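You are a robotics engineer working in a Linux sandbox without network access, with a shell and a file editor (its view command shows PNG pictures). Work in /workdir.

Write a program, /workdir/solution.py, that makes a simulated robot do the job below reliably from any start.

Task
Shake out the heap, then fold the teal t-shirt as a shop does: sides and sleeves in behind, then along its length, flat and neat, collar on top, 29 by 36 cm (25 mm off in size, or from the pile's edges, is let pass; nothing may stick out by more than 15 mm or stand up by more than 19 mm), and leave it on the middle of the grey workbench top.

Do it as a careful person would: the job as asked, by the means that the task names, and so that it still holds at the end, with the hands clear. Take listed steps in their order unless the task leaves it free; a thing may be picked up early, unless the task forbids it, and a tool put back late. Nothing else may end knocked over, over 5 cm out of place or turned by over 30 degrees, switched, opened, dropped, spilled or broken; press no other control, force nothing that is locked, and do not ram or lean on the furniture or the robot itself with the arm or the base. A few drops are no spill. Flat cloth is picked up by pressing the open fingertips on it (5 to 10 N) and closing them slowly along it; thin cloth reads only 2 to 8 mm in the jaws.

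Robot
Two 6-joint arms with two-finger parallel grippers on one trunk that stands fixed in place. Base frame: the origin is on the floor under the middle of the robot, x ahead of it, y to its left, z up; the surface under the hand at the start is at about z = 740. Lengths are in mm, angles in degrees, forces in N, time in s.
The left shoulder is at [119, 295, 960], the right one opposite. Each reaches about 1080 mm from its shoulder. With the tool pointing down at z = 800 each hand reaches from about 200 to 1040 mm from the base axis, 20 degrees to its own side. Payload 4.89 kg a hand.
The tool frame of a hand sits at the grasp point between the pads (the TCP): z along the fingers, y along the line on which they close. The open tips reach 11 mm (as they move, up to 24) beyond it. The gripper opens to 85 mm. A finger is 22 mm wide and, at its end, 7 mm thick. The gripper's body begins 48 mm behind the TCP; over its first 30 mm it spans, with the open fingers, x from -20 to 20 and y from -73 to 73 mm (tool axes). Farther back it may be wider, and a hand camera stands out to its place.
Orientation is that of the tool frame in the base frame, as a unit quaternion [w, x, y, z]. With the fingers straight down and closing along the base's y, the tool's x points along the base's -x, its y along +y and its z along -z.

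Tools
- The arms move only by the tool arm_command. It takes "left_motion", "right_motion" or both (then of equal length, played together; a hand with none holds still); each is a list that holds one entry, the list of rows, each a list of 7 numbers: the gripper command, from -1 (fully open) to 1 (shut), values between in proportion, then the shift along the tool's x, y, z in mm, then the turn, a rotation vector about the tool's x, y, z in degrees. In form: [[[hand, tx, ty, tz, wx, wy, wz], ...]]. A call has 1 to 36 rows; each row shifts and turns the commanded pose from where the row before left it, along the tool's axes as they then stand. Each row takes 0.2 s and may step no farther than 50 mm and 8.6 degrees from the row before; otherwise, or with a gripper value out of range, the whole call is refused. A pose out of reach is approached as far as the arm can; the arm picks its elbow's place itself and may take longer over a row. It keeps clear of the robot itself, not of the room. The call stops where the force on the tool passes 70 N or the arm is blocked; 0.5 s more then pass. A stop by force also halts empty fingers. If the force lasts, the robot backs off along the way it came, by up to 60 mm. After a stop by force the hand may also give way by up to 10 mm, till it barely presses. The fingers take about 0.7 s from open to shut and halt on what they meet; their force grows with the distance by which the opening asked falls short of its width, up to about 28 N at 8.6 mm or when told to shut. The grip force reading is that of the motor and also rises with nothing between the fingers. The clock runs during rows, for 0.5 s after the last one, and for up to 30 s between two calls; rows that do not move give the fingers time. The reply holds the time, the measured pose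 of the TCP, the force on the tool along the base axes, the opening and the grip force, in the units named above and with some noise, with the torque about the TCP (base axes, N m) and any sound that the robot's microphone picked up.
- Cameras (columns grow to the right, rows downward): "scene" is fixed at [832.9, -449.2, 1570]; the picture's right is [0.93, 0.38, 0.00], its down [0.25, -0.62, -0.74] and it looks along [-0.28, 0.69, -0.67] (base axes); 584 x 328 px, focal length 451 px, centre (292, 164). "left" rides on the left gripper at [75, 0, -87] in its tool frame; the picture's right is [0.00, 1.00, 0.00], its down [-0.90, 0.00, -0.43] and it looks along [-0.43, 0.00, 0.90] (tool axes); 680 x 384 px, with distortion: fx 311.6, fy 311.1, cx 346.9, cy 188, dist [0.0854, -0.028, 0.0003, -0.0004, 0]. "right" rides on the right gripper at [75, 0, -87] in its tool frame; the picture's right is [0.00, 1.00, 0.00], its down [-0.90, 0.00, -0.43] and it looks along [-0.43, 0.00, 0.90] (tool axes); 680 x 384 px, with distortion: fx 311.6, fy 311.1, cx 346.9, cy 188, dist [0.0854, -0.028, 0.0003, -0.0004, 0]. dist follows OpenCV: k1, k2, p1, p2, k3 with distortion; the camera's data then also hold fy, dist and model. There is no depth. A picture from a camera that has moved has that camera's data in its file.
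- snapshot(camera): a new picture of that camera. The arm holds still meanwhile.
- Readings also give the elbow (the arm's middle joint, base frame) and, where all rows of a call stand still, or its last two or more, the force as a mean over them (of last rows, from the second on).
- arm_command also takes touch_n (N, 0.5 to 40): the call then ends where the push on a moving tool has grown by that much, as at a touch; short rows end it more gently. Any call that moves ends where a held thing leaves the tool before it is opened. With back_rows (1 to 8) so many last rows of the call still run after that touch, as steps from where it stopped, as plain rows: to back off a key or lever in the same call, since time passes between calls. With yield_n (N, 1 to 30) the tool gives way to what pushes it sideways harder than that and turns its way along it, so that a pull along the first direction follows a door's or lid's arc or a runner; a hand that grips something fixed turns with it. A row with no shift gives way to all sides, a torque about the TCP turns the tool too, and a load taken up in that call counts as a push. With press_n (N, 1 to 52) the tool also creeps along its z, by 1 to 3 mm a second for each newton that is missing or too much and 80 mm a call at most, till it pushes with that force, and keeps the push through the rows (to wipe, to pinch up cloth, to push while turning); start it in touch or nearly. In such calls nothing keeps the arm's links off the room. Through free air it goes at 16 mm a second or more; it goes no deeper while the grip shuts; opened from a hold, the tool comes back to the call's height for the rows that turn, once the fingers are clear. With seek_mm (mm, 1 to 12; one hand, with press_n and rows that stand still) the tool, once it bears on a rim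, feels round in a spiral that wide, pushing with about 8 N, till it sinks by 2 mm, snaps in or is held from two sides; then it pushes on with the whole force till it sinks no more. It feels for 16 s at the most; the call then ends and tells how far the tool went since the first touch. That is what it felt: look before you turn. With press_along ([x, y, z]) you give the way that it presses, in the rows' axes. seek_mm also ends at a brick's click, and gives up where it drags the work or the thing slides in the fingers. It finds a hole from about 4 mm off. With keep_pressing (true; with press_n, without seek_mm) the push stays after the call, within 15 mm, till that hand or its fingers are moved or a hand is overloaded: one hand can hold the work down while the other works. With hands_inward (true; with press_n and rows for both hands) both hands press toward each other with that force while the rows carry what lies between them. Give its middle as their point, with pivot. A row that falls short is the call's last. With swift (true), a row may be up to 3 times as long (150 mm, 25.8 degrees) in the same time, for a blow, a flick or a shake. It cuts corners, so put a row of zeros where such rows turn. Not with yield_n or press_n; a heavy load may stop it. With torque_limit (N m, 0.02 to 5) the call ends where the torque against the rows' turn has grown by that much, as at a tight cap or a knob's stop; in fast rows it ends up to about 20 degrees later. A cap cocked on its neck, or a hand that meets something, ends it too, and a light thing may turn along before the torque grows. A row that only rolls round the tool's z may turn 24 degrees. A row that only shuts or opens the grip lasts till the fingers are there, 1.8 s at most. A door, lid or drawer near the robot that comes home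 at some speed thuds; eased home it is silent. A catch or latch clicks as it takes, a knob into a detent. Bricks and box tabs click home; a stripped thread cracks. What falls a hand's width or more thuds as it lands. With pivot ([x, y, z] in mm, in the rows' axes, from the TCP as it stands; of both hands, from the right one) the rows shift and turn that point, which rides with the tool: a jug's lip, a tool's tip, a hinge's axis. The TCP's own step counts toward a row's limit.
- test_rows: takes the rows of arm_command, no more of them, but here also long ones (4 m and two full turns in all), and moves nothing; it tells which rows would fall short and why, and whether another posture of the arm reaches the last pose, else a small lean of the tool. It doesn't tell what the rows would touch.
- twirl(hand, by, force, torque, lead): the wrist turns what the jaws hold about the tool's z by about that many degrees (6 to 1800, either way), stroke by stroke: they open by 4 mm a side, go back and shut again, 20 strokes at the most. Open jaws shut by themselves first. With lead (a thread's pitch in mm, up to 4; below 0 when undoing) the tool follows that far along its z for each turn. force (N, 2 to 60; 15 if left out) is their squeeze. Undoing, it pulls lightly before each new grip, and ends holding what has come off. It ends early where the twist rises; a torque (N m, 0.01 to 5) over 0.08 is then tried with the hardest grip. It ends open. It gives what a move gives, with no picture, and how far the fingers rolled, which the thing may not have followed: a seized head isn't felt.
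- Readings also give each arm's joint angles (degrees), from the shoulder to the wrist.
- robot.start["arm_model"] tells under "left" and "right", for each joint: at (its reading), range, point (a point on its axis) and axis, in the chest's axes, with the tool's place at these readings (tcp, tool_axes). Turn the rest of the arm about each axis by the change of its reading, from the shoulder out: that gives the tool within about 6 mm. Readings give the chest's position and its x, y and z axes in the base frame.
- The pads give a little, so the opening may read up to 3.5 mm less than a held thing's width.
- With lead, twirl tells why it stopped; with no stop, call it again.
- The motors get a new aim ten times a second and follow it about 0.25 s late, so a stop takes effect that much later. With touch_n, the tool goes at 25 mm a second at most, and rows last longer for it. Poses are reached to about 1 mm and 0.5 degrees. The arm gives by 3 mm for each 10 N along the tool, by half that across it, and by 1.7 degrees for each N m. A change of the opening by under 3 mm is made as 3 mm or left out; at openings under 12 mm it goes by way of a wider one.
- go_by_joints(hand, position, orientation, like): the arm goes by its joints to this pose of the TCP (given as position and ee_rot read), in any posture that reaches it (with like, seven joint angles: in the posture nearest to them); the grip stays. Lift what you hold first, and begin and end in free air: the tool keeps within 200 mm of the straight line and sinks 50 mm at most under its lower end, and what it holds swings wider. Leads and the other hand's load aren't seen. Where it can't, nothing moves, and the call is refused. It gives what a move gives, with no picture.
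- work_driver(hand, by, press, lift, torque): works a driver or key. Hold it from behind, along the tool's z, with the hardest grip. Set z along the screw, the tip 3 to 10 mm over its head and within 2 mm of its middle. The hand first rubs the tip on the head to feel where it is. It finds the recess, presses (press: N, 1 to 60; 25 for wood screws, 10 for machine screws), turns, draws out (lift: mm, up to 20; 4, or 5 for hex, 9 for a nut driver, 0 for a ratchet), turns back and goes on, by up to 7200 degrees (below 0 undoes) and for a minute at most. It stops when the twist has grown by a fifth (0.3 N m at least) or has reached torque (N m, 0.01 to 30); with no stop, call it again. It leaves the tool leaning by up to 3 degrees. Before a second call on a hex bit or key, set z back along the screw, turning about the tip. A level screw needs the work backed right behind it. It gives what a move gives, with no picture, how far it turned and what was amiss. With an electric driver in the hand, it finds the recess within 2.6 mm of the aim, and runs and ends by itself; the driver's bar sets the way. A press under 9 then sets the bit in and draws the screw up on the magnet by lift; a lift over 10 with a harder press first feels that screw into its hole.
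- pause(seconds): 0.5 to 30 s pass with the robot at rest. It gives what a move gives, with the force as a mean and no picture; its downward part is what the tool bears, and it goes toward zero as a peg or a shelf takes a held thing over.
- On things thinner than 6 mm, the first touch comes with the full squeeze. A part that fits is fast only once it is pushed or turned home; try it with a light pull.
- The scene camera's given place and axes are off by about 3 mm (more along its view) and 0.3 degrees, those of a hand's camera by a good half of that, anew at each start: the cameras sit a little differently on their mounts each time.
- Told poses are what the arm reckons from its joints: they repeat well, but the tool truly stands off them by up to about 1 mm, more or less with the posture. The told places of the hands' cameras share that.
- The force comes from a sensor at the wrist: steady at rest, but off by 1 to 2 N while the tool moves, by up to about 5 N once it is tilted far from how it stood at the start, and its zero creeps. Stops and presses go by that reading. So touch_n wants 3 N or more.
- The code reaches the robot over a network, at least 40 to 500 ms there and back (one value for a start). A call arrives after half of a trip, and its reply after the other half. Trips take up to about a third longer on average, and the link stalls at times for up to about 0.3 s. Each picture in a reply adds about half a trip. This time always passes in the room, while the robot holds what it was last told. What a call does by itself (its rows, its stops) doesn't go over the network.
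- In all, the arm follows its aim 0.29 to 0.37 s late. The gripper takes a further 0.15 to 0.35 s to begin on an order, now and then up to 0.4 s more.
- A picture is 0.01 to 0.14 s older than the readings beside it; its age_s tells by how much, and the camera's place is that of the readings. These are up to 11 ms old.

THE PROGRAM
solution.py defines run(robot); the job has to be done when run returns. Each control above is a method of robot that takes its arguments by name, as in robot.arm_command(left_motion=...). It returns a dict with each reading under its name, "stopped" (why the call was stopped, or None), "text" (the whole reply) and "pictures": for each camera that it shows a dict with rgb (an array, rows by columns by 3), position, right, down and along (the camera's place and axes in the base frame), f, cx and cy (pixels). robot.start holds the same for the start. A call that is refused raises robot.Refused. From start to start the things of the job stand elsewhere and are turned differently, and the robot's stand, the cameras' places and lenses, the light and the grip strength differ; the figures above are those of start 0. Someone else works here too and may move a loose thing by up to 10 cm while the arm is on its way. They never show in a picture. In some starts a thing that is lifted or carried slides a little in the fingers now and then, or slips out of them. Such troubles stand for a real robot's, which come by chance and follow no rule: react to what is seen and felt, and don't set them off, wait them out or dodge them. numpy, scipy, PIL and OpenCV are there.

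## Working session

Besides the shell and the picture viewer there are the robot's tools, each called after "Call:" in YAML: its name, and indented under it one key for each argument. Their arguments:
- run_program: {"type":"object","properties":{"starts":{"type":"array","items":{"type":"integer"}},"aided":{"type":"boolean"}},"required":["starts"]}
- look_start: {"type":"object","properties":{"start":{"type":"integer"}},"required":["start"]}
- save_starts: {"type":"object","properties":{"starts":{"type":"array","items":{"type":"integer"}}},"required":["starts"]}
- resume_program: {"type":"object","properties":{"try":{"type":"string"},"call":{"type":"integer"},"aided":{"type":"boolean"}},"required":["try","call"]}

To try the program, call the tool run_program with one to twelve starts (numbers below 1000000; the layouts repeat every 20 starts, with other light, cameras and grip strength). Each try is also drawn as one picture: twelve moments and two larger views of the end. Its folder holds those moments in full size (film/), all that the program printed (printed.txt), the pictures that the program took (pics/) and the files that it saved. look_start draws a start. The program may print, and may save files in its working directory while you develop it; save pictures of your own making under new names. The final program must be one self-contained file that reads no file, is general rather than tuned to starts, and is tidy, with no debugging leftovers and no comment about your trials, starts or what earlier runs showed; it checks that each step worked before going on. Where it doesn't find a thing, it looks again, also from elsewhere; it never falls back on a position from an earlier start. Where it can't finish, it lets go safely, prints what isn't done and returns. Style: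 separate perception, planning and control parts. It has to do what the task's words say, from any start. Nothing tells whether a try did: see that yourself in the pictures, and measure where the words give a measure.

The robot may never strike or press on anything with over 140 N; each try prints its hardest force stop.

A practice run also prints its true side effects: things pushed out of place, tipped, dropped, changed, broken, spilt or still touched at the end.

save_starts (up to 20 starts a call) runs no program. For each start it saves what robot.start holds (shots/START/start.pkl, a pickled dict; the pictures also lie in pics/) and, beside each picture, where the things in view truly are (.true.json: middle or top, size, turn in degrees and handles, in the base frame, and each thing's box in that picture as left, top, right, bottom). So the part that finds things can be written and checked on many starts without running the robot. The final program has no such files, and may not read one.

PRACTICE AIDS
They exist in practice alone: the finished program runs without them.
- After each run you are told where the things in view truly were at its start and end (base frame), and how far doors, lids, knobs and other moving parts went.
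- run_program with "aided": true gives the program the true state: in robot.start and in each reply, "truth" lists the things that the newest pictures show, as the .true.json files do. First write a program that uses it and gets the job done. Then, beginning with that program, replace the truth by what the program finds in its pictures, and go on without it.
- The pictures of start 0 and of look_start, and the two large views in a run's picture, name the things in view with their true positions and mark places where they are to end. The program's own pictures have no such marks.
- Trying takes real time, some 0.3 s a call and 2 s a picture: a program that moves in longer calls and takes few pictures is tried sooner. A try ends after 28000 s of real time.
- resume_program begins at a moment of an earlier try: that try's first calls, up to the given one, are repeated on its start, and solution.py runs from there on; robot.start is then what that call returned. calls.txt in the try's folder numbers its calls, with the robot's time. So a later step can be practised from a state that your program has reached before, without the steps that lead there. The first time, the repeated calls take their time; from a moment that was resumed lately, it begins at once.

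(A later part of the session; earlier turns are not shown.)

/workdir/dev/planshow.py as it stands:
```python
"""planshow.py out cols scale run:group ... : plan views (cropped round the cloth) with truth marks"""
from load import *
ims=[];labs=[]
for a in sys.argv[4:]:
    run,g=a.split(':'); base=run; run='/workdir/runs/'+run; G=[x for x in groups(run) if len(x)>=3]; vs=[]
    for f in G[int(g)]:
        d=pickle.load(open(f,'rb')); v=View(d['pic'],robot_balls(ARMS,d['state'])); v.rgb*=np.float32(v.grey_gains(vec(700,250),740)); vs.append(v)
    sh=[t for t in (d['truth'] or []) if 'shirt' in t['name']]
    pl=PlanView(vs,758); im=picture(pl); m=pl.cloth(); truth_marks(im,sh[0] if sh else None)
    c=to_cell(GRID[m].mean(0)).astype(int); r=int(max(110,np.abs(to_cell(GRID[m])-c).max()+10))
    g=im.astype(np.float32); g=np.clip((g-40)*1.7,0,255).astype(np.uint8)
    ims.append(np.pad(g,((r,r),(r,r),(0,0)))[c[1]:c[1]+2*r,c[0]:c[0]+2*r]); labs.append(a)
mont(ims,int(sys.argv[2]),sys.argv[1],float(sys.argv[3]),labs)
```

```bash
cd /workdir/dev; cat hmap.py; cat results.txt; grep -E "^(pinch|>>)" ../runs/019_start0/log.txt | tail -6;  grep -E "^(pinch|>>)" ../runs/019_start14/log.txt | tail -7; grep -n "" ../runs/019_start14/calls.txt | sed -n '36,82p' | tr '\n' ' '; python planshow.py /tmp/a.png 2 2.4 019_start0:-3 019_start1:-3 019_start2:-3 019_start14:-3
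```

```text
"""hmap.py out files... (groups separated by ,) : plane sweep height map of the pile"""
from load import *
def heights(vs,c,half=230,cell=1.5,zs=np.arange(738,800,1.5),win=13):
    ax=np.arange(half,-half,-cell); G=np.stack(np.meshgrid(c[0]+ax,c[1]+ax,indexing='ij'),-1)
    gray=[np.log(v.rgb.mean(-1)+5) for v in vs]; cost=[]; col=[]
    for z in zs:
        P=np.dstack([G,np.full(G.shape[:2],z)]); F=[];W=[]
        for v,g in zip(vs,gray):
            px=v.project(P); f=cv2.remap(g,px,None,cv2.INTER_CUBIC); f=cv2.GaussianBlur(f,(0,0),1.0)-cv2.GaussianBlur(f,(0,0),6)
            F.append(f/np.sqrt(cv2.GaussianBlur(f*f,(0,0),win/2)+2e-5)); W.append(cv2.remap(v.free.astype(np.float32),px,None,cv2.INTER_LINEAR))
        s=sum(F[i]*F[j]*W[i]*W[j] for i in range(len(F)) for j in range(i)); n=sum(W[i]*W[j] for i in range(len(F)) for j in range(i))
        cost.append(cv2.GaussianBlur(s,(0,0),win/2)/(cv2.GaussianBlur(n,(0,0),win/2)+0.1))
    cost=ndimage.gaussian_filter1d(np.array(cost),1,axis=0); H=zs[cost.argmax(0)]
    P=np.dstack([G,ndimage.median_filter(H,9)]); px=vs[0].project(P)
    return G,H,cost.max(0),cv2.remap(vs[0].rgb,px,None,cv2.INTER_LINEAR),cv2.remap(vs[0].tealness().astype(np.float32),px,None,cv2.INTER_LINEAR)>0.5
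if __name__=='__main__':
    ims=[]
    for g in ' '.join(sys.argv[2:]).split(','):
        vs=[load(f) for f in g.split()]; sh=vs[0].shirt; G,H,q,rgb,m=heights(vs,sh['centre'])
        im=cv2.applyColorMap(np.clip((H-740)*255/50,0,255).astype(np.uint8),cv2.COLORMAP_JET); im[~m]=0; im[q<0.25]//=3
        print(sh['top_z'],np.percentile(H[m&(q>0.25)]-740,[5,25,50,75,95,99]))
        ims+=[np.clip(rgb[...,::-1]*1.4,0,255).astype(np.uint8),im]
    mont(ims[::2]+ims[1::2],len(ims)//2,sys.argv[1],1.5)
012_start16 {'u': 105, 'up': 130, 'down': 130, 'skew': 45, 'press': 1} | widths [306, 323, 340, 360, 378] len 351 mid [697. 283.] | true sides [381. 313. 286. 296.] top 786 hem 333
012_start16 {'u': 105, 'up': 130, 'down': 130, 'skew': 45, 'press': 1} | widths [306, 320, 341, 359, 380] len 346 mid [698. 285.] | true sides [384. 313. 292. 294.] top 782 hem 335
013_start16 {'u': 75, 'up': 130, 'down': 130, 'skew': 45} | widths [290, 298, 312, 324, 332] len 346 mid [704. 282.] | true sides [302. 327. 315. 287.] top 786 hem 247
014_start16 {'u': 75, 'up': 45, 'down': 45, 'skew': 45} | widths [292, 300, 310, 328, 332] len 350 mid [704. 278.] | true sides [302. 336. 306. 286.] top 789 hem 227
015_start16 {'u': 55, 'tilt': 0} | widths [260, 276, 314, 302, 304] len 348 mid [656. 277.] | true sides [312. 314. 293. 234.] top 787 hem 165
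016_start16 {'u': 0, 'single': 1, 'tilt': 0, 'peek': 1} | widths [192, 221, 249, 258, 246] len 310 mid [664. 249.] | true sides [256. 256. 126. 339.] top 810 hem 176
017_start16 {'u': 90, 'tilt': 0, 'e': -20} | widths [270, 282, 298, 322, 330] len 348 mid [648. 280.] | true sides [294. 315. 302. 257.] top 783 hem 164
pinch {'left': [474.0, 762.0, 762.0, -0.0, 0.0, 91.0], 'right': [478.0, 137.0, 762.0, 0.0, 0.0, 90.0]}
>> Tucking the hem end under
pinch {'left': [730.0, 262.0, 762.0, 0.0, 0.0, 0.0], 'right': [506.0, 262.0, 762.0, 0.0, 0.0, 0.0]}
>> Folding along the length
pinch {'left': [733.0, 437.0, 762.0, 0.0, 0.0, 0.0], 'right': [499.0, 434.0, 764.0, 27.0, 7.0, 15.0]}
>> None
>> Folding the second side in behind
pinch {'left': [549.0, 789.0, 762.0, -0.0, 0.0, 91.0], 'right': [556.0, 176.0, 762.0, -0.0, 0.0, 90.0]}
>> Tucking the hem end under
pinch {'left': [813.0, 302.0, 762.0, 0.0, 0.0, 1.0], 'right': [589.0, 297.0, 762.0, 0.0, 0.0, 1.0]}
>> Folding along the length
pinch {'left': [808.0, 476.0, 762.0, 0.0, 0.0, 0.0], 'right': [575.0, 467.0, 764.0, 25.0, 25.0, 45.0]}
>> None
36:36 89.3 s arm_command 37:37 91.5 s arm_command 38:38 91.7 s snapshot 39:39 91.9 s snapshot 40:40 92.2 s snapshot 41:41 96.0 s arm_command 42:42 97.2 s arm_command 43:43 104.0 s arm_command 44:44 111.2 s arm_command 45:45 114.4 s arm_command 46:46 116.7 s arm_command 47:47 121.9 s arm_command 48:48 125.8 s arm_command 49:49 128.2 s arm_command 50:50 128.4 s snapshot 51:51 128.6 s snapshot 52:52 128.9 s snapshot 53:53 131.7 s arm_command 54:54 132.9 s arm_command 55:55 136.9 s arm_command 56:56 142.3 s arm_command 57:57 145.3 s arm_command 58:58 147.4 s arm_command 59:59 147.6 s snapshot 60:60 147.8 s snapshot 61:61 148.0 s snapshot 62:62 154.1 s arm_command 63:63 155.3 s arm_command 64:64 159.3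 s arm_command 65:65 164.2 s arm_command 66:66 167.4 s arm_command 67:67 172.8 s arm_command 68:68 172.9 s snapshot 69:69 173.2 s snapshot 70:70 173.4 s snapshot 71:71 177.1 s arm_command 72:72 178.3 s arm_command 73:73 181.7 s arm_command 74:74 186.6 s arm_command 75:75 189.8 s arm_command 76:76 194.4 s arm_command 77:77 194.6 s snapshot 78:78 194.8 s snapshot 79:79 195.1 s snapshot 80:80 198.9 s arm_command 81:81 199.0 s snapshot 82:82 199.2 s snapshot 
```

View /tmp/a.png

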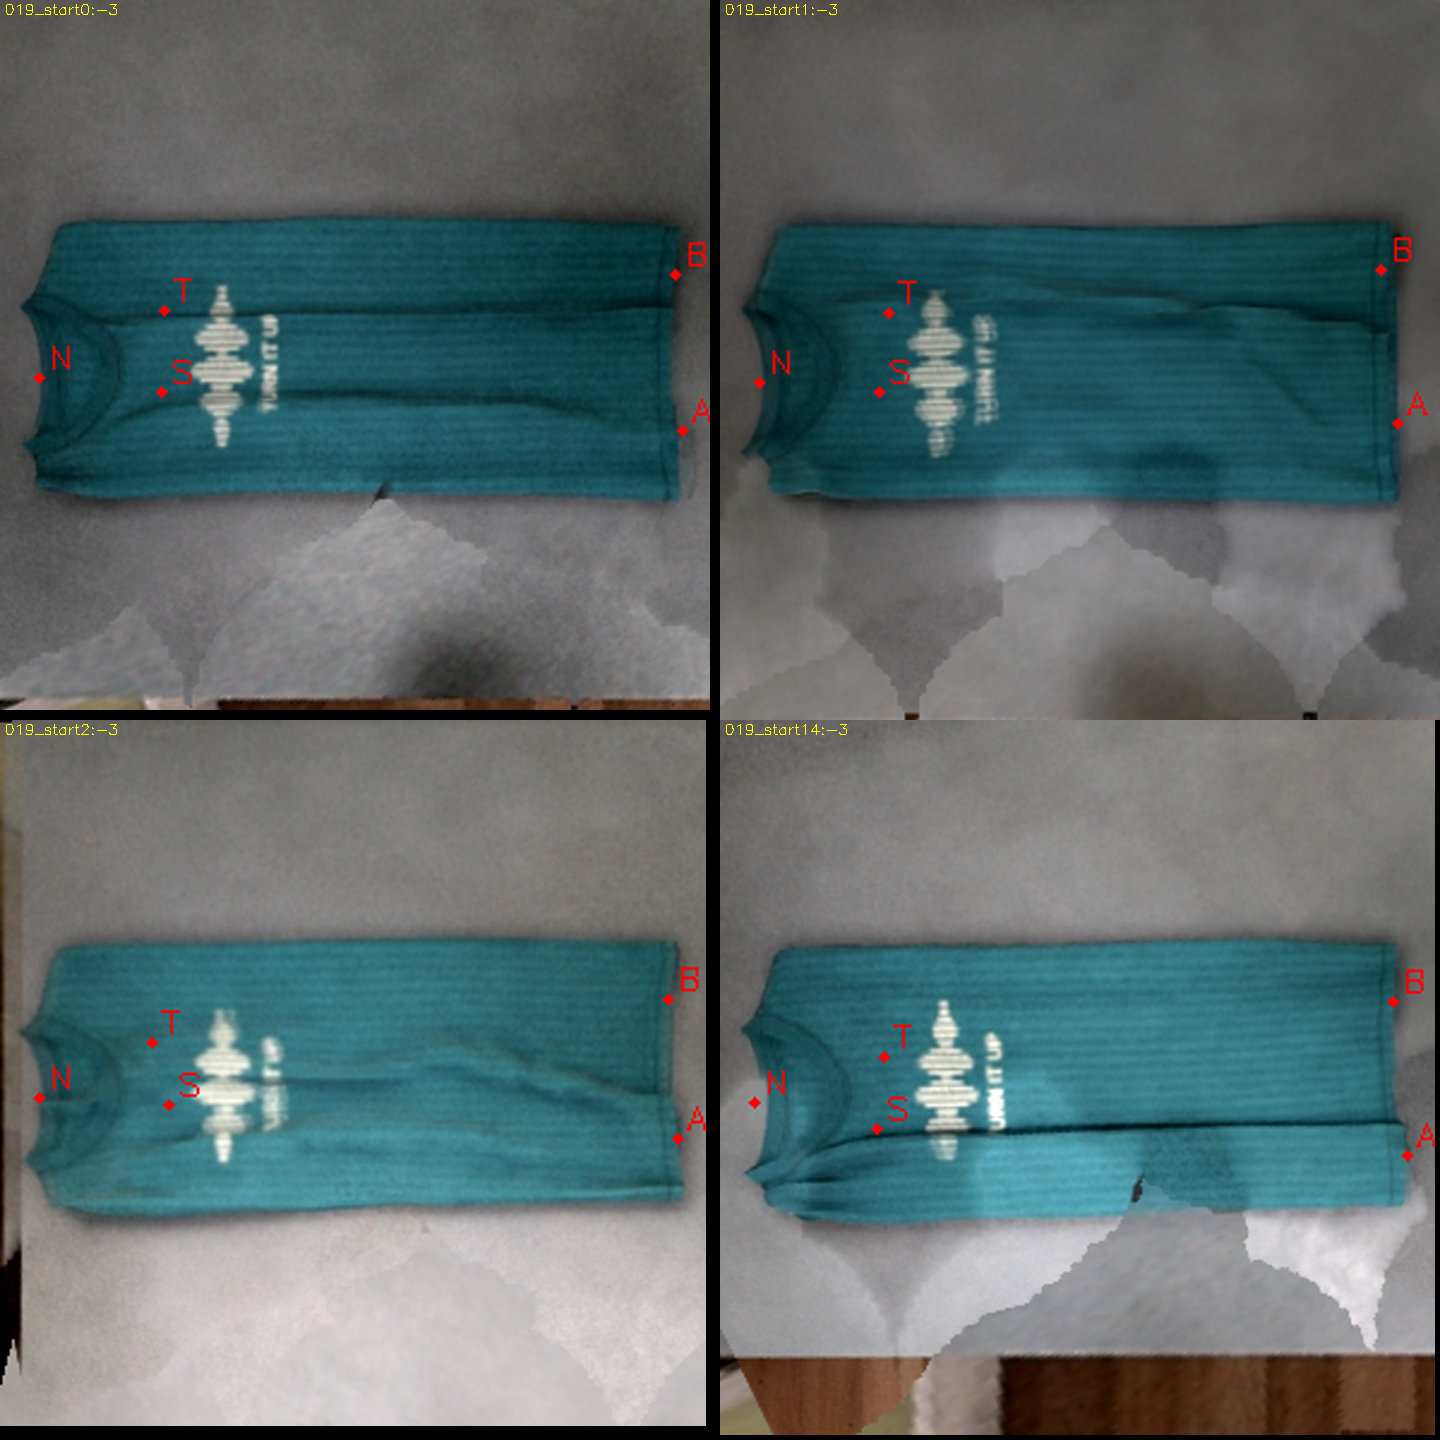

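```bash
cd /workdir/dev; sed -n 1,52p ../runs/019_start3/log.txt | cut -c1-230; grep -n -B12 -A8 "did not work" ../runs/019_start2/log.txt | cut -c1-230; grep -n "70 N\|force" ../runs/019_start2/log.txt | cut -c1-250
```

```text
{'HEM_TUCK': 115}
  #1 [   3 +3] t=3.0 (+3.0, 10 rows) {'swift': True} L [628, 463, 1286] F[1.2, 1.8, -1.2] w45.1 g0 R [628, -17, 1285] F[-1.0, 0.1, 0.4] w45.1 g0 
  #2 snap left oc [[847, 171, 742], [815, 189, 741], [845, 253, 770], [844, 239, 744]] neck [691, 235, 819] open 0.12 top 881
  #3 snap right oc [[847, 171, 742], [815, 189, 741], [845, 253, 770], [844, 239, 744]] neck [691, 235, 819] open 0.12 top 881
  #4 snap scene oc [[847, 171, 742], [815, 189, 741], [845, 253, 770], [844, 239, 744]] neck [691, 235, 819] open 0.12 top 881
bench [ 389. 1200. -399.  819.] 22.5
>> Shaking the shirt out
pinch {'left': [690.0, 106.0, 762.0, 0.0, 0.0, 79.0]}
  #5 [  30 +22] t=6.6 (+3.6, 8 rows) {'swift': True} L [692, 105, 767] F[0.3, -0.4, 2.4] w45.6 g0 R [451, -343, 1149] F[-0.1, 0.3, -0.2] w45.1 g0 
  #6 [  51 +22] t=7.8 (+1.2, 2 rows) {'press_n': 7} L [692, 105, 766] F[-0.5, -0.4, 4.8] w45.6 g1 
  #7 [ 120 +69] t=11.5 (+3.7, 6 rows) {'press_n': 7} L [693, 105, 768] F[0.5, -0.8, 5.0] w5.5 g22 
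  #8 [ 198 +78] t=16.7 (+5.2, 18 rows) {'swift': True} L [563, 213, 1638] F[1.5, 2.0, -2.5] w4.8 g36 R [487, -124, 1164] F[-0.2, 0.5, 0.0] w45.1 g0 
  #9 snap right oc [[663, 262, 1181], [640, 268, 1146], [530, 186, 1246], [638, 301, 1423]] neck [505, 181, 1462] open 0.08 top 1642
  #10 [ 242 +41] t=20.1 (+3.4, 11 rows) {'swift': True} L [559, 731, 1069] F[0.7, 0.3, -1.5] w4.3 g36 R [512, 158, 1047] F[-0.1, 0.3, 0.3] w45.1 g0 
  #11 [ 273 +31] t=22.8 (+2.7, 8 rows)  L [549, 725, 1187] F[0.3, 0.7, -0.9] w35.2 g0 
  #12 snap right oc [[643, 631, 741], [618, 623, 741], [464, 665, 746], [637, 824, 738]] neck [430, 765, 742] open 0.21 top 822
>> That did not work: the trailing end does not show
  #13 [ 279 +3] t=25.7 (+2.9, 8 rows)  L [539, 719, 1306] F[0.8, 0.6, -0.8] w35.2 g0 R [502, 165, 1166] F[-0.1, 0.2, 0.1] w35.2 g0 
  #14 [ 281 +2] t=27.7 (+2.0, 6 rows) {'swift': True} L [607, 600, 1286] F[0.8, 1.1, -0.6] w45.1 g0 R [608, 190, 1286] F[-0.6, 0.0, 0.9] w45.1 g0 
  #15 snap left oc [[643, 631, 741], [618, 623, 741], [464, 665, 746], [637, 824, 738]] neck [430, 765, 742] open 0.21 top 822
  #16 snap right oc [[643, 631, 741], [618, 623, 741], [464, 665, 746], [637, 824, 738]] neck [430, 765, 742] open 0.21 top 822
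  #17 snap scene oc [[643, 631, 741], [618, 623, 741], [464, 665, 746], [637, 824, 738]] neck [430, 765, 742] open 0.21 top 822
LOOK share 0.17 score 376 rival 347 angle 27 print 0 hem 0.0/0.0 side 0.0/0.0 cuff 0.0/0.9 shoulder 0.0/0.9 neck 0.0/0.0
>> Shaking the shirt out
pinch {'left': [445.0, 782.0, 762.0, -0.0, 0.0, 147.0]}
  #18 [ 292 +9] t=30.4 (+2.7, 6 rows) {'swift': True} L [444, 782, 768] F[0.1, 1.0, 8.5] w46.0 g1 R [450, -227, 1148] F[-0.1, 0.1, -0.1] w45.1 g0 
  #19 [ 384 +91] t=37.1 (+6.7, 6 rows) {'press_n': 7} L [444, 781, 771] F[0.4, 1.4, 5.8] w3.6 g13 
  #20 [ 460 +76] t=42.8 (+5.7, 20 rows) {'swift': True} L [562, 218, 1641] F[1.4, 2.7, -1.7] w3.1 g11 R [486, -123, 1165] F[0.2, 0.3, 0.1] w45.1 g0 
  #21 snap right oc [[611, 222, 963], [634, 177, 1042], [625, 158, 1395], [573, 269, 1255]] neck [587, 215, 1619] open 0.08 top 1638
  #22 [ 502 +39] t=45.8 (+3.0, 10 rows) {'swift': True} L [559, 731, 1121] F[0.9, 0.6, -1.6] w3.1 g11 R [513, 158, 1046] F[0.1, 0.5, 0.0] w45.1 g0 
  #23 [ 529 +27] t=48.8 (+3.0, 8 rows)  L [549, 724, 1241] F[0.4, 0.5, -0.8] w35.2 g0 
  #24 snap right oc [[562, 319, 749], [616, 382, 744], [596, 611, 789], [625, 676, 751]] neck [532, 831, 761] open 0.30 top 829
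pinch {'left': [529.0, 250.0, 762.0, 0.0, 0.0, 69.0]}
  #25 [ 535 +4] t=51.1 (+2.3, 7 rows) {'swift': True} L [526, 250, 765] F[-0.1, 0.4, 0.5] w45.1 g0 R [451, -228, 1149] F[-0.1, 0.1, 0.0] w45.1 g0 
  #26 [ 541 +6] t=52.2 (+1.1, 2 rows) {'press_n': 7} L [526, 250, 764] F[-0.9, -0.3, 8.8] w45.6 g2 
  #27 [ 583 +42] t=58.9 (+6.7, 6 rows) {'press_n': 7} L [527, 250, 766] F[-1.2, 0.3, 5.4] w3.6 g13 
  #28 [ 618 +34] t=64.1 (+5.2, 18 rows) {'swift': True} L [560, 216, 1639] F[1.2, 1.5, -1.9] w3.1 g12 R [485, -124, 1165] F[0.2, 0.4, 0.0] w45.1 g0 
  #29 snap right oc [[533, 161, 1446], [535, 184, 1399], [620, 264, 986], [595, 151, 1015]] neck [557, 225, 904] open 0.09 top 1637
  #30 [ 642 +23] t=68.0 (+3.9, 11 rows) {'swift': True} L [560, 732, 1076] F[0.3, 0.3, -1.3] w3.1 g11 R [514, 158, 1047] F[-0.2, 0.1, 0.1] w45.1 g0 
  #31 snap right oc [[544, 626, 907], [522, 607, 872], [596, 323, 741], [550, 271, 791]] neck [536, 262, 744] open 0.25 top 1069
pinch {'right': [580.0, 239.0, 762.0, -0.0, 0.0, 91.0]}
  #32 [ 665 +21] t=70.6 (+2.6, 4 rows) {'swift': True} L [559, 732, 1074] F[0.5, 0.0, -1.2] w3.1 g11 R [580, 238, 767] F[-0.2, -0.2, 3.5] w45.6 g0 
  #33 [ 730 +65] t=77.3 (+6.7, 6 rows) {'press_n': 7} R [581, 239, 770] F[1.3, 0.7, 5.9] w6.0 g4 
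  #34 [ 764 +34] t=80.6 (+3.3, 6 rows)  R [580, 238, 770] F[0.5, 1.0, 3.6] w3.6 g36 
  #35 [ 796 +32] t=83.0 (+2.4, 8 rows) {'swift': True} L [481, 662, 1420] F[1.0, -0.8, -1.5] w3.1 g11 R [483, -2, 1418] F[0.4, 2.2, -0.8] w3.6 g36 
  #36 [ 823 +27] t=85.4 (+2.4, 16 rows) {'touch_n': 4.5} L [482, 695, 1420] F[0.9, -3.6, -1.0] w3.1 g12 R [483, -36, 1419] F[0.0, 4.8, -0.4] w3.6 g36 stopped in row 9 (left hand): the force on the tool changed by as much as was as
  #37 [ 964 +141] t=91.7 (+6.3, 26 rows) {'swift': True} L [449, 787, 776] F[0.8, -3.8, 0.0] w3.1 g12 R [452, 55, 776] F[1.0, 4.3, 1.5] w2.9 g36 
  #38 [1000 +36] t=95.1 (+3.4, 8 rows)  L [451, 789, 897] F[-0.9, 0.0, -0.2] w35.2 g0 R [453, 55, 895] F[0.0, 0.5, -0.3] w34.8 g0 
  #39 [1003 +3] t=97.0 (+1.9, 6 rows) {'swift': True} L [607, 601, 1286] F[1.1, 1.8, -1.0] w45.1 g0 R [608, 192, 1286] F[-0.4, 0.2, 0.7] w45.1 g0 
  #40 snap left oc [[516, 658, 742], [501, 630, 742], [662, 311, 742], [596, 305, 748]] neck [464, 160, 755] open 0.29 top 809
  #41 snap right oc [[516, 658, 742], [501, 630, 742], [662, 311, 742], [596, 305, 748]] neck [464, 160, 755] open 0.29 top 809
  #42 snap scene oc [[516, 658, 742], [501, 630, 742], [662, 311, 742], [596, 305, 748]] neck [464, 160, 755] open 0.29 top 809
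34-  #28 snap scene oc [[361, 651, 784], [535, 367, 750], [457, -48, 744], [685, 333, 746]] neck [489, 25, 742] open 0.41 top 784
35-LOOK share 0.43 score 525 rival 436 angle 304 print 0 hem 0.2/0.0 side 1.0/0.0 cuff 0.9/0.0 shoulder 1.0/0.2 neck 1.0/0.2
36->> Spreading the shirt by two tips
37-pinch {'left': [662.0, 341.0, 762.0, 0.0, 0.0, 17.0], 'right': [340.0, -65.0, 762.0, 0.0, 0.0, 66.0]}
38-  #29 [ 750 +9] t=71.5 (+4.4, 11 rows) {'swift': True} L [664, 339, 767] F[0.4, 0.5, 0.1] w45.2 g0 R [339, -65, 766] F[0.4, -0.6, -0.7] w44.9 g0 
39-  #30 [ 762 +13] t=72.8 (+1.3, 2 rows) {'press_n': 7} L [664, 340, 764] F[-0.7, -0.4, 6.5] w45.2 g0 R [338, -65, 761] F[-0.2, -0.5, 1.7] w44.9 g0 
40-  #31 [ 778 +16] t=74.1 (+1.3, 2 rows) {'press_n': 7} L [664, 340, 764] F[-0.5, -0.4, 6.9] w45.2 g0 R [338, -65, 761] F[-0.5, -1.5, 7.5] w45.2 g0 
41-  #32 [ 808 +30] t=76.5 (+2.4, 6 rows) {'press_n': 7} L [664, 340, 767] F[0.7, 0.0, 1.9] w4.4 g3 R [338, -64, 764] F[0.1, 0.0, 1.7] w1.7 g34 stopped in row 3 (right hand): the force on the tool passed its limit at 70 N (the rea
42-  #33 [ 960 +152] t=83.8 (+7.3, 6 rows)  L [664, 340, 768] F[0.5, -0.3, 0.2] w4.4 g5  stops so far: 1, the hardest at 70 N
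43-  #34 [ 998 +38] t=86.6 (+2.8, 8 rows) {'swift': True} L [480, 530, 1420] F[0.2, -1.0, -1.6] w4.4 g5 R [480, 52, 1420] F[-0.5, 0.5, -1.3] w1.7 g34  stops so far: 1, the hardest at 70 N
44-  #35 [1041 +43] t=90.0 (+3.4, 16 rows) {'touch_n': 4.5} L [480, 583, 1420] F[0.6, -4.3, -1.0] w4.8 g6 R [480, -2, 1420] F[-0.2, 4.0, -1.0] w1.7 g35 stopped in row 13 (left hand): the force on the tool changed by as much as was
45-  #36 [1079 +38] t=94.3 (+4.3, 25 rows) {'swift': True} L [920, 541, 1313] F[0.4, -1.7, -3.3] w4.4 g4 R [922, -41, 1318] F[-1.4, 0.4, 0.7] w0.0 g26 stopped in row 16 (right hand): the held thing left the tool; the commanded pos
46:>> That did not work: the right hand holds no cloth
47-  #37 [1091 +11] t=95.5 (+1.2, 1 rows) {'swift': True} L [919, 541, 1314] F[0.0, -1.1, -2.2] w4.4 g4 R [921, -41, 1318] F[-1.9, 0.0, 1.7] w0.0 g26  stops so far: 1, the hardest at 70 N
48-  #38 [1163 +72] t=100.5 (+5.0, 17 rows) {'swift': True} L [413, 213, 802] F[0.7, 0.0, 0.1] w2.7 g35 R [716, -289, 1450] F[-1.4, 0.3, 0.6] w0.0 g26  stops so far: 1, the hardest at 70 N
49-  #39 [1197 +34] t=103.6 (+3.1, 9 rows)  L [413, 213, 841] F[0.8, 0.4, -0.3] w35.4 g0 R [715, -289, 1480] F[-1.4, -0.1, 0.4] w34.7 g0  right hand out of reach, approached as far as the arm can: row 6 (row 6: joint 3 at its end 
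50-  #40 [1199 +2] t=106.5 (+2.9, 9 rows) {'swift': True} L [503, 470, 1286] F[-0.3, -1.8, -1.8] w45.2 g0 R [506, 63, 1286] F[-1.1, 0.0, 1.4] w44.9 g0  stops so far: 1, the hardest at 70 N
51-  #41 snap left oc [[858, 214, 742], [562, 76, 753], [678, 54, 749], [433, 217, 789]] neck [703, 278, 783] open 0.25 top 806
52-  #42 snap right oc [[858, 214, 742], [562, 76, 753], [678, 54, 749], [433, 217, 789]] neck [703, 278, 783] open 0.25 top 806
53-  #43 snap scene oc [[858, 214, 742], [562, 76, 753], [678, 54, 749], [433, 217, 789]] neck [703, 278, 783] open 0.25 top 806
54-LOOK share 0.24 score 452 rival 391 angle 287 print 0 hem 0.8/1.0 side 0.3/0.2 cuff 0.0/0.0 shoulder 0.0/0.0 neck 0.0/0.0
28:  #22 [ 607 +21] t=54.1 (+2.7, 16 rows) {'touch_n': 4.5} L [480, 649, 1420] F[0.6, -4.5, -1.3] w4.1 g35 R [482, -62, 1417] F[-0.9, 4.1, -0.5] w7.1 g22 stopped in row 10 (left hand): the force on the tool changed by as much as was asked; the comman
41:  #32 [ 808 +30] t=76.5 (+2.4, 6 rows) {'press_n': 7} L [664, 340, 767] F[0.7, 0.0, 1.9] w4.4 g3 R [338, -64, 764] F[0.1, 0.0, 1.7] w1.7 g34 stopped in row 3 (right hand): the force on the tool passed its limit at 70 N (the readings are from after
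42:  #33 [ 960 +152] t=83.8 (+7.3, 6 rows)  L [664, 340, 768] F[0.5, -0.3, 0.2] w4.4 g5  stops so far: 1, the hardest at 70 N
43:  #34 [ 998 +38] t=86.6 (+2.8, 8 rows) {'swift': True} L [480, 530, 1420] F[0.2, -1.0, -1.6] w4.4 g5 R [480, 52, 1420] F[-0.5, 0.5, -1.3] w1.7 g34  stops so far: 1, the hardest at 70 N
44:  #35 [1041 +43] t=90.0 (+3.4, 16 rows) {'touch_n': 4.5} L [480, 583, 1420] F[0.6, -4.3, -1.0] w4.8 g6 R [480, -2, 1420] F[-0.2, 4.0, -1.0] w1.7 g35 stopped in row 13 (left hand): the force on the tool changed by as much as was asked; the commande
45:  #36 [1079 +38] t=94.3 (+4.3, 25 rows) {'swift': True} L [920, 541, 1313] F[0.4, -1.7, -3.3] w4.4 g4 R [922, -41, 1318] F[-1.4, 0.4, 0.7] w0.0 g26 stopped in row 16 (right hand): the held thing left the tool; the commanded pose is now the measure
47:  #37 [1091 +11] t=95.5 (+1.2, 1 rows) {'swift': True} L [919, 541, 1314] F[0.0, -1.1, -2.2] w4.4 g4 R [921, -41, 1318] F[-1.9, 0.0, 1.7] w0.0 g26  stops so far: 1, the hardest at 70 N
48:  #38 [1163 +72] t=100.5 (+5.0, 17 rows) {'swift': True} L [413, 213, 802] F[0.7, 0.0, 0.1] w2.7 g35 R [716, -289, 1450] F[-1.4, 0.3, 0.6] w0.0 g26  stops so far: 1, the hardest at 70 N
49:  #39 [1197 +34] t=103.6 (+3.1, 9 rows)  L [413, 213, 841] F[0.8, 0.4, -0.3] w35.4 g0 R [715, -289, 1480] F[-1.4, -0.1, 0.4] w34.7 g0  right hand out of reach, approached as far as the arm can: row 6 (row 6: joint 3 at its end (1 is at the shoulde
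50:  #40 [1199 +2] t=106.5 (+2.9, 9 rows) {'swift': True} L [503, 470, 1286] F[-0.3, -1.8, -1.8] w45.2 g0 R [506, 63, 1286] F[-1.1, 0.0, 1.4] w44.9 g0  stops so far: 1, the hardest at 70 N
57:  #44 [1215 +12] t=110.7 (+4.2, 11 rows) {'swift': True} L [393, 206, 766] F[0.3, 0.8, 2.9] w45.2 g1 R [450, -388, 1149] F[0.0, -0.3, -0.6] w44.9 g0  stops so far: 1, the hardest at 70 N
58:  #45 [1271 +57] t=113.6 (+2.9, 6 rows) {'press_n': 7} L [393, 206, 768] F[0.1, 1.5, 4.4] w4.4 g35  stops so far: 1, the hardest at 70 N
59:  #46 [1353 +82] t=118.8 (+5.2, 18 rows) {'swift': True} L [500, 55, 1638] F[-2.0, -2.0, -4.1] w4.4 g35 R [428, -284, 1164] F[-0.3, 0.3, -0.2] w44.9 g0  stops so far: 1, the hardest at 70 N
61:  #48 [1396 +40] t=123.2 (+4.4, 11 rows) {'swift': True} L [499, 572, 1029] F[0.5, -0.5, -0.8] w4.4 g36 R [454, -4, 1046] F[-0.4, 0.2, 0.2] w44.9 g0  stops so far: 1, the hardest at 70 N
62:  #49 [1424 +28] t=126.3 (+3.1, 8 rows)  L [488, 567, 1148] F[0.6, 0.0, -0.5] w35.4 g0  stops so far: 1, the hardest at 70 N
65:  #51 [1441 +16] t=130.0 (+3.7, 7 rows) {'swift': True} L [566, 53, 766] F[0.4, 0.0, 1.7] w45.2 g0 R [450, -395, 1151] F[0.1, 0.1, -0.7] w44.9 g0  stops so far: 1, the hardest at 70 N
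66:  #52 [1454 +13] t=131.3 (+1.3, 2 rows) {'press_n': 7} L [566, 53, 766] F[0.0, 0.3, 5.6] w45.6 g1  stops so far: 1, the hardest at 70 N
67:  #53 [1544 +90] t=138.2 (+6.9, 6 rows) {'press_n': 7} L [567, 54, 767] F[1.8, -0.1, 5.4] w5.4 g5  stops so far: 1, the hardest at 70 N
68:  #54 [1646 +102] t=145.5 (+7.3, 6 rows)  L [566, 54, 768] F[1.3, 0.3, 3.1] w5.1 g8  stops so far: 1, the hardest at 70 N
69:  #55 [1719 +73] t=150.6 (+5.1, 18 rows) {'swift': True} L [504, 53, 1639] F[-1.8, -1.9, -3.8] w5.1 g7 R [428, -284, 1165] F[-0.3, -0.3, 0.3] w44.9 g0  stops so far: 1, the hardest at 70 N
71:  #57 [1772 +50] t=154.9 (+4.3, 11 rows) {'swift': True} L [501, 571, 1085] F[0.0, -0.5, -0.8] w4.8 g7 R [452, -3, 1046] F[-0.6, -0.4, -0.2] w44.9 g0  stops so far: 1, the hardest at 70 N
74:  #59 [1796 +20] t=157.0 (+2.1, 4 rows) {'swift': True} L [501, 571, 1084] F[0.1, -0.3, -1.0] w4.8 g7 R [479, 81, 769] F[0.4, -0.6, 5.1] w45.2 g1  stops so far: 1, the hardest at 70 N
75:  #60 [1860 +65] t=161.4 (+4.4, 6 rows) {'press_n': 7} R [479, 82, 770] F[-0.3, 0.8, 5.8] w4.8 g34  stops so far: 1, the hardest at 70 N
76:  #61 [1898 +38] t=163.8 (+2.4, 7 rows) {'swift': True} L [481, 630, 1420] F[0.7, -2.8, -1.7] w5.1 g7 R [478, -40, 1417] F[-0.7, 2.2, -0.7] w4.4 g34  stops so far: 1, the hardest at 70 N
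77:  #62 [1925 +27] t=166.1 (+2.3, 16 rows) {'touch_n': 4.5} L [481, 655, 1420] F[0.9, -5.8, -1.4] w5.1 g7 R [478, -66, 1418] F[-0.4, 4.9, -0.6] w4.4 g35 stopped in row 8 (left hand): the force on the tool changed by as much as was asked; the command
78:  #63 [2004 +79] t=172.5 (+6.4, 25 rows) {'swift': True} L [358, 655, 776] F[1.2, -2.6, 0.4] w5.1 g8 R [363, -65, 778] F[1.1, 2.9, 1.5] w4.1 g35  stops so far: 1, the hardest at 70 N
79:  #64 [2034 +30] t=176.6 (+4.1, 8 rows)  L [359, 655, 895] F[0.4, 0.6, -0.5] w35.4 g0 R [363, -65, 896] F[0.0, -0.3, -0.9] w34.7 g0  stops so far: 1, the hardest at 70 N
80:  #65 [2036 +3] t=178.8 (+2.2, 5 rows) {'swift': True} L [504, 472, 1285] F[-0.6, -1.0, -1.6] w45.2 g0 R [504, 61, 1285] F[-1.9, 0.2, 0.8] w44.9 g0  stops so far: 1, the hardest at 70 N
88:  #69 [2070 +28] t=182.9 (+4.1, 10 rows) {'swift': True} L [695, 286, 767] F[0.8, 0.3, 0.5] w45.2 g0 R [402, -78, 766] F[0.1, -0.2, 0.2] w44.9 g0  stops so far: 1, the hardest at 70 N
89:  #70 [2106 +36] t=184.1 (+1.2, 2 rows) {'press_n': 7} L [695, 286, 764] F[-0.4, 0.1, 6.4] w45.2 g0 R [402, -78, 764] F[-0.2, -1.2, 8.0] w45.2 g1  stops so far: 1, the hardest at 70 N
90:  #71 [2253 +147] t=191.0 (+6.9, 6 rows) {'press_n': 7} L [695, 286, 767] F[0.1, 0.4, 5.2] w4.8 g8 R [402, -78, 767] F[-0.1, 0.7, 4.7] w5.1 g25  stops so far: 1, the hardest at 70 N
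91:  #72 [2387 +134] t=198.3 (+7.3, 6 rows)  L [695, 286, 767] F[0.1, 0.5, 2.6] w4.8 g5  stops so far: 1, the hardest at 70 N
92:  #73 [2457 +70] t=200.8 (+2.5, 8 rows) {'swift': True} L [461, 447, 1421] F[-0.1, -0.8, -1.4] w4.4 g5 R [460, 23, 1418] F[-0.7, -0.2, -0.4] w4.8 g24  stops so far: 1, the hardest at 70 N
93:  #74 [2501 +44] t=204.9 (+4.1, 16 rows) {'touch_n': 4.5} L [463, 527, 1422] F[0.8, -2.3, -2.1] w4.8 g5 R [460, -56, 1419] F[-0.6, 1.1, -0.7] w4.8 g24  stops so far: 1, the hardest at 70 N
94:  #75 [2521 +21] t=207.0 (+2.1, 16 rows) {'touch_n': 4.5} L [463, 548, 1422] F[-0.2, -5.2, -1.9] w5.1 g7 R [459, -77, 1418] F[-0.5, 4.7, -0.1] w4.8 g24 stopped in row 7 (left hand): the force on the tool changed by as much as was asked; the comman
95:  #76 [2594 +72] t=213.5 (+6.5, 27 rows) {'swift': True} L [356, 607, 776] F[1.5, -4.8, -0.2] w5.1 g7 R [362, -16, 777] F[0.6, 4.9, -0.6] w4.8 g24  stops so far: 1, the hardest at 70 N
96:  #77 [2618 +25] t=217.2 (+3.7, 8 rows)  L [357, 607, 897] F[0.5, 0.2, -0.6] w35.4 g0 R [363, -16, 896] F[-0.1, 0.5, -0.6] w34.7 g0  stops so far: 1, the hardest at 70 N
97:  #78 [2622 +4] t=219.7 (+2.5, 8 rows) {'swift': True} L [503, 471, 1285] F[-0.3, -1.3, -1.3] w45.2 g0 R [505, 62, 1285] F[-1.5, -0.1, 0.6] w44.9 g0  stops so far: 1, the hardest at 70 N
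105:  #82 [2631 +4] t=223.2 (+3.5, 7 rows) {'swift': True} L [599, 624, 766] F[-0.2, 0.5, 0.8] w45.2 g0 R [710, 59, 767] F[0.0, -0.4, -0.4] w44.9 g0  stops so far: 1, the hardest at 70 N
106:  #83 [2638 +6] t=224.5 (+1.3, 2 rows) {'press_n': 7} L [599, 624, 764] F[-0.7, -0.2, 7.3] w45.6 g1 R [710, 59, 763] F[-0.3, -0.3, 5.6] w45.2 g1  stops so far: 1, the hardest at 70 N
107:  #84 [2696 +59] t=231.4 (+6.9, 6 rows) {'press_n': 7} L [600, 624, 767] F[-0.2, 0.4, 4.9] w4.1 g11 R [709, 60, 766] F[-0.7, -1.0, 5.0] w6.1 g4  stops so far: 1, the hardest at 70 N
108:  #85 [2757 +61] t=239.5 (+8.1, 6 rows)  L [599, 624, 767] F[0.5, 0.6, 2.6] w3.1 g35 R [709, 59, 766] F[-0.4, -0.3, 3.7] w4.4 g6  stops so far: 1, the hardest at 70 N
109:  #86 [2781 +24] t=241.9 (+2.4, 7 rows) {'swift': True} L [460, 605, 1340] F[0.1, -0.9, -1.3] w3.1 g34 R [460, 26, 1340] F[-0.6, -0.1, -1.3] w4.4 g6  stops so far: 1, the hardest at 70 N
110:  #87 [2797 +17] t=244.6 (+2.7, 16 rows) {'touch_n': 4.5} L [460, 640, 1340] F[0.6, -3.9, -1.6] w3.1 g35 R [462, -9, 1340] F[-0.4, 3.6, -0.8] w4.4 g5 stopped in row 10 (right hand): the force on the tool changed by as much as was asked; the comma
111:  #88 [2838 +41] t=250.1 (+5.5, 18 rows) {'swift': True} L [804, 644, 775] F[-0.2, -2.4, 0.5] w3.1 g35 R [808, 4, 778] F[-0.3, 2.4, -0.6] w4.4 g6  stops so far: 1, the hardest at 70 N
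112:  #89 [2857 +19] t=253.1 (+3.0, 8 rows)  L [805, 646, 896] F[0.3, 0.5, -0.5] w35.4 g0 R [807, 4, 896] F[-0.1, -0.1, -1.3] w35.4 g0  stops so far: 1, the hardest at 70 N
113:  #90 [2860 +3] t=256.0 (+2.9, 5 rows) {'swift': True} L [505, 474, 1286] F[-0.5, -1.2, -1.5] w45.2 g0 R [504, 62, 1286] F[-1.0, 0.0, 1.0] w45.2 g0  stops so far: 1, the hardest at 70 N
120:  #94 [2875 +12] t=260.5 (+4.5, 7 rows) {'swift': True} L [527, 627, 766] F[0.2, 0.3, -0.2] w45.2 g0 R [542, 31, 766] F[0.5, 0.2, -0.9] w45.2 g0  stops so far: 1, the hardest at 70 N
121:  #95 [2885 +10] t=261.8 (+1.3, 2 rows) {'press_n': 7} L [527, 628, 764] F[-0.4, 0.1, 7.4] w45.6 g1 R [542, 31, 763] F[-1.4, -1.4, 7.2] w45.6 g1  stops so far: 1, the hardest at 70 N
122:  #96 [2947 +62] t=268.7 (+6.9, 6 rows) {'press_n': 7} L [527, 628, 767] F[1.5, -0.5, 4.6] w4.1 g9 R [542, 31, 766] F[-1.5, 1.4, 5.6] w3.7 g34  stops so far: 1, the hardest at 70 N
123:  #97 [3003 +56] t=276.0 (+7.3, 6 rows)  L [527, 628, 767] F[0.3, 0.3, 2.4] w5.1 g4  stops so far: 1, the hardest at 70 N
124:  #98 [3056 +52] t=281.1 (+5.1, 19 rows)  L [547, 633, 777] F[0.7, 0.0, 0.0] w5.1 g3 R [560, 26, 776] F[0.5, 0.1, 0.4] w3.7 g35  stops so far: 1, the hardest at 70 N
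125:  #99 [3068 +12] t=284.2 (+3.1, 8 rows)  L [547, 633, 897] F[0.4, 0.4, -0.9] w32.0 g0 R [560, 25, 895] F[0.5, -0.3, -0.7] w32.3 g0  stops so far: 1, the hardest at 70 N
126:  #100 [3069 +1] t=286.4 (+2.2, 5 rows) {'swift': True} L [504, 472, 1286] F[-0.4, -0.7, -2.4] w45.2 g0 R [504, 62, 1286] F[-1.6, 0.0, 0.5] w45.6 g0  stops so far: 1, the hardest at 70 N
134:  #104 [3078 +6] t=293.2 (+6.8, 23 rows) {'swift': True} L [779, 156, 766] F[0.9, 1.3, 3.6] w45.2 g0 R [586, 154, 768] F[-0.6, -0.4, 0.4] w45.6 g0  stops so far: 1, the hardest at 70 N
135:  #105 [3086 +8] t=294.5 (+1.3, 2 rows) {'press_n': 7} L [779, 156, 766] F[0.5, 1.1, 5.3] w45.2 g0 R [586, 154, 766] F[-3.0, -0.5, 8.7] w45.9 g1  stops so far: 1, the hardest at 70 N
136:  #106 [3129 +43] t=298.6 (+4.1, 6 rows) {'press_n': 7} L [779, 156, 769] F[0.5, 0.5, 4.6] w6.1 g29 R [587, 154, 769] F[-0.3, 0.8, 5.4] w7.1 g23  stops so far: 1, the hardest at 70 N
137:  #107 [3224 +94] t=303.2 (+4.6, 16 rows)  L [781, 161, 780] F[0.1, 0.9, 1.2] w5.4 g26 R [583, 158, 782] F[-0.1, 1.2, 2.6] w7.1 g22  stops so far: 1, the hardest at 70 N
138:  #108 [3249 +26] t=306.4 (+3.2, 8 rows)  L [781, 161, 899] F[0.2, 0.2, -0.3] w31.6 g0 R [571, 158, 899] F[-0.5, -0.4, -0.6] w32.0 g0  stops so far: 1, the hardest at 70 N
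139:  #109 [3251 +2] t=309.2 (+2.8, 10 rows) {'swift': True} L [504, 470, 1287] F[-0.3, -1.8, -1.9] w44.9 g0 R [505, 62, 1286] F[-1.1, 0.2, 0.2] w45.2 g0  stops so far: 1, the hardest at 70 N
147:  #113 [3265 +11] t=316.2 (+7.0, 23 rows) {'swift': True} L [774, 327, 767] F[0.8, 0.3, 1.5] w44.9 g1 R [582, 320, 768] F[-0.8, -0.6, 0.6] w45.2 g0  stops so far: 1, the hardest at 70 N
148:  #114 [3276 +12] t=317.4 (+1.2, 2 rows) {'press_n': 7} L [774, 327, 766] F[0.0, 1.0, 5.2] w44.9 g0 R [582, 321, 766] F[-2.4, -0.8, 6.4] w45.2 g0  stops so far: 1, the hardest at 70 N
149:  #115 [3344 +67] t=321.7 (+4.3, 6 rows) {'press_n': 7} L [774, 327, 769] F[1.1, 0.4, 5.8] w4.1 g33 R [583, 321, 769] F[-0.7, -1.1, 5.8] w6.8 g28  stops so far: 1, the hardest at 70 N
150:  #116 [3454 +110] t=326.4 (+4.7, 17 rows)  L [792, -68, 785] F[0.0, 1.0, 0.6] w3.7 g32 R [593, -75, 788] F[-0.6, 0.0, 0.0] w6.8 g27  stops so far: 1, the hardest at 70 N
151:  #117 [3485 +32] t=329.3 (+2.9, 8 rows)  L [792, -68, 905] F[0.2, 0.6, -0.7] w31.6 g0 R [582, -75, 906] F[-0.5, -0.4, -0.6] w32.0 g0  stops so far: 1, the hardest at 70 N
152:  #118 [3488 +3] t=332.2 (+2.9, 10 rows) {'swift': True} L [502, 471, 1285] F[-0.5, -1.2, -1.9] w44.9 g0 R [505, 62, 1286] F[-1.5, 0.0, 0.4] w44.9 g0  stops so far: 1, the hardest at 70 N
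159:  #122 [3494 +2] t=336.9 (+4.7, 13 rows) {'swift': True} L [549, 325, 916] F[-1.9, -0.8, -1.1] w84.7 g0 R [481, -70, 916] F[-1.6, 0.0, 0.8] w84.7 g0  stops so far: 1, the hardest at 70 N
```

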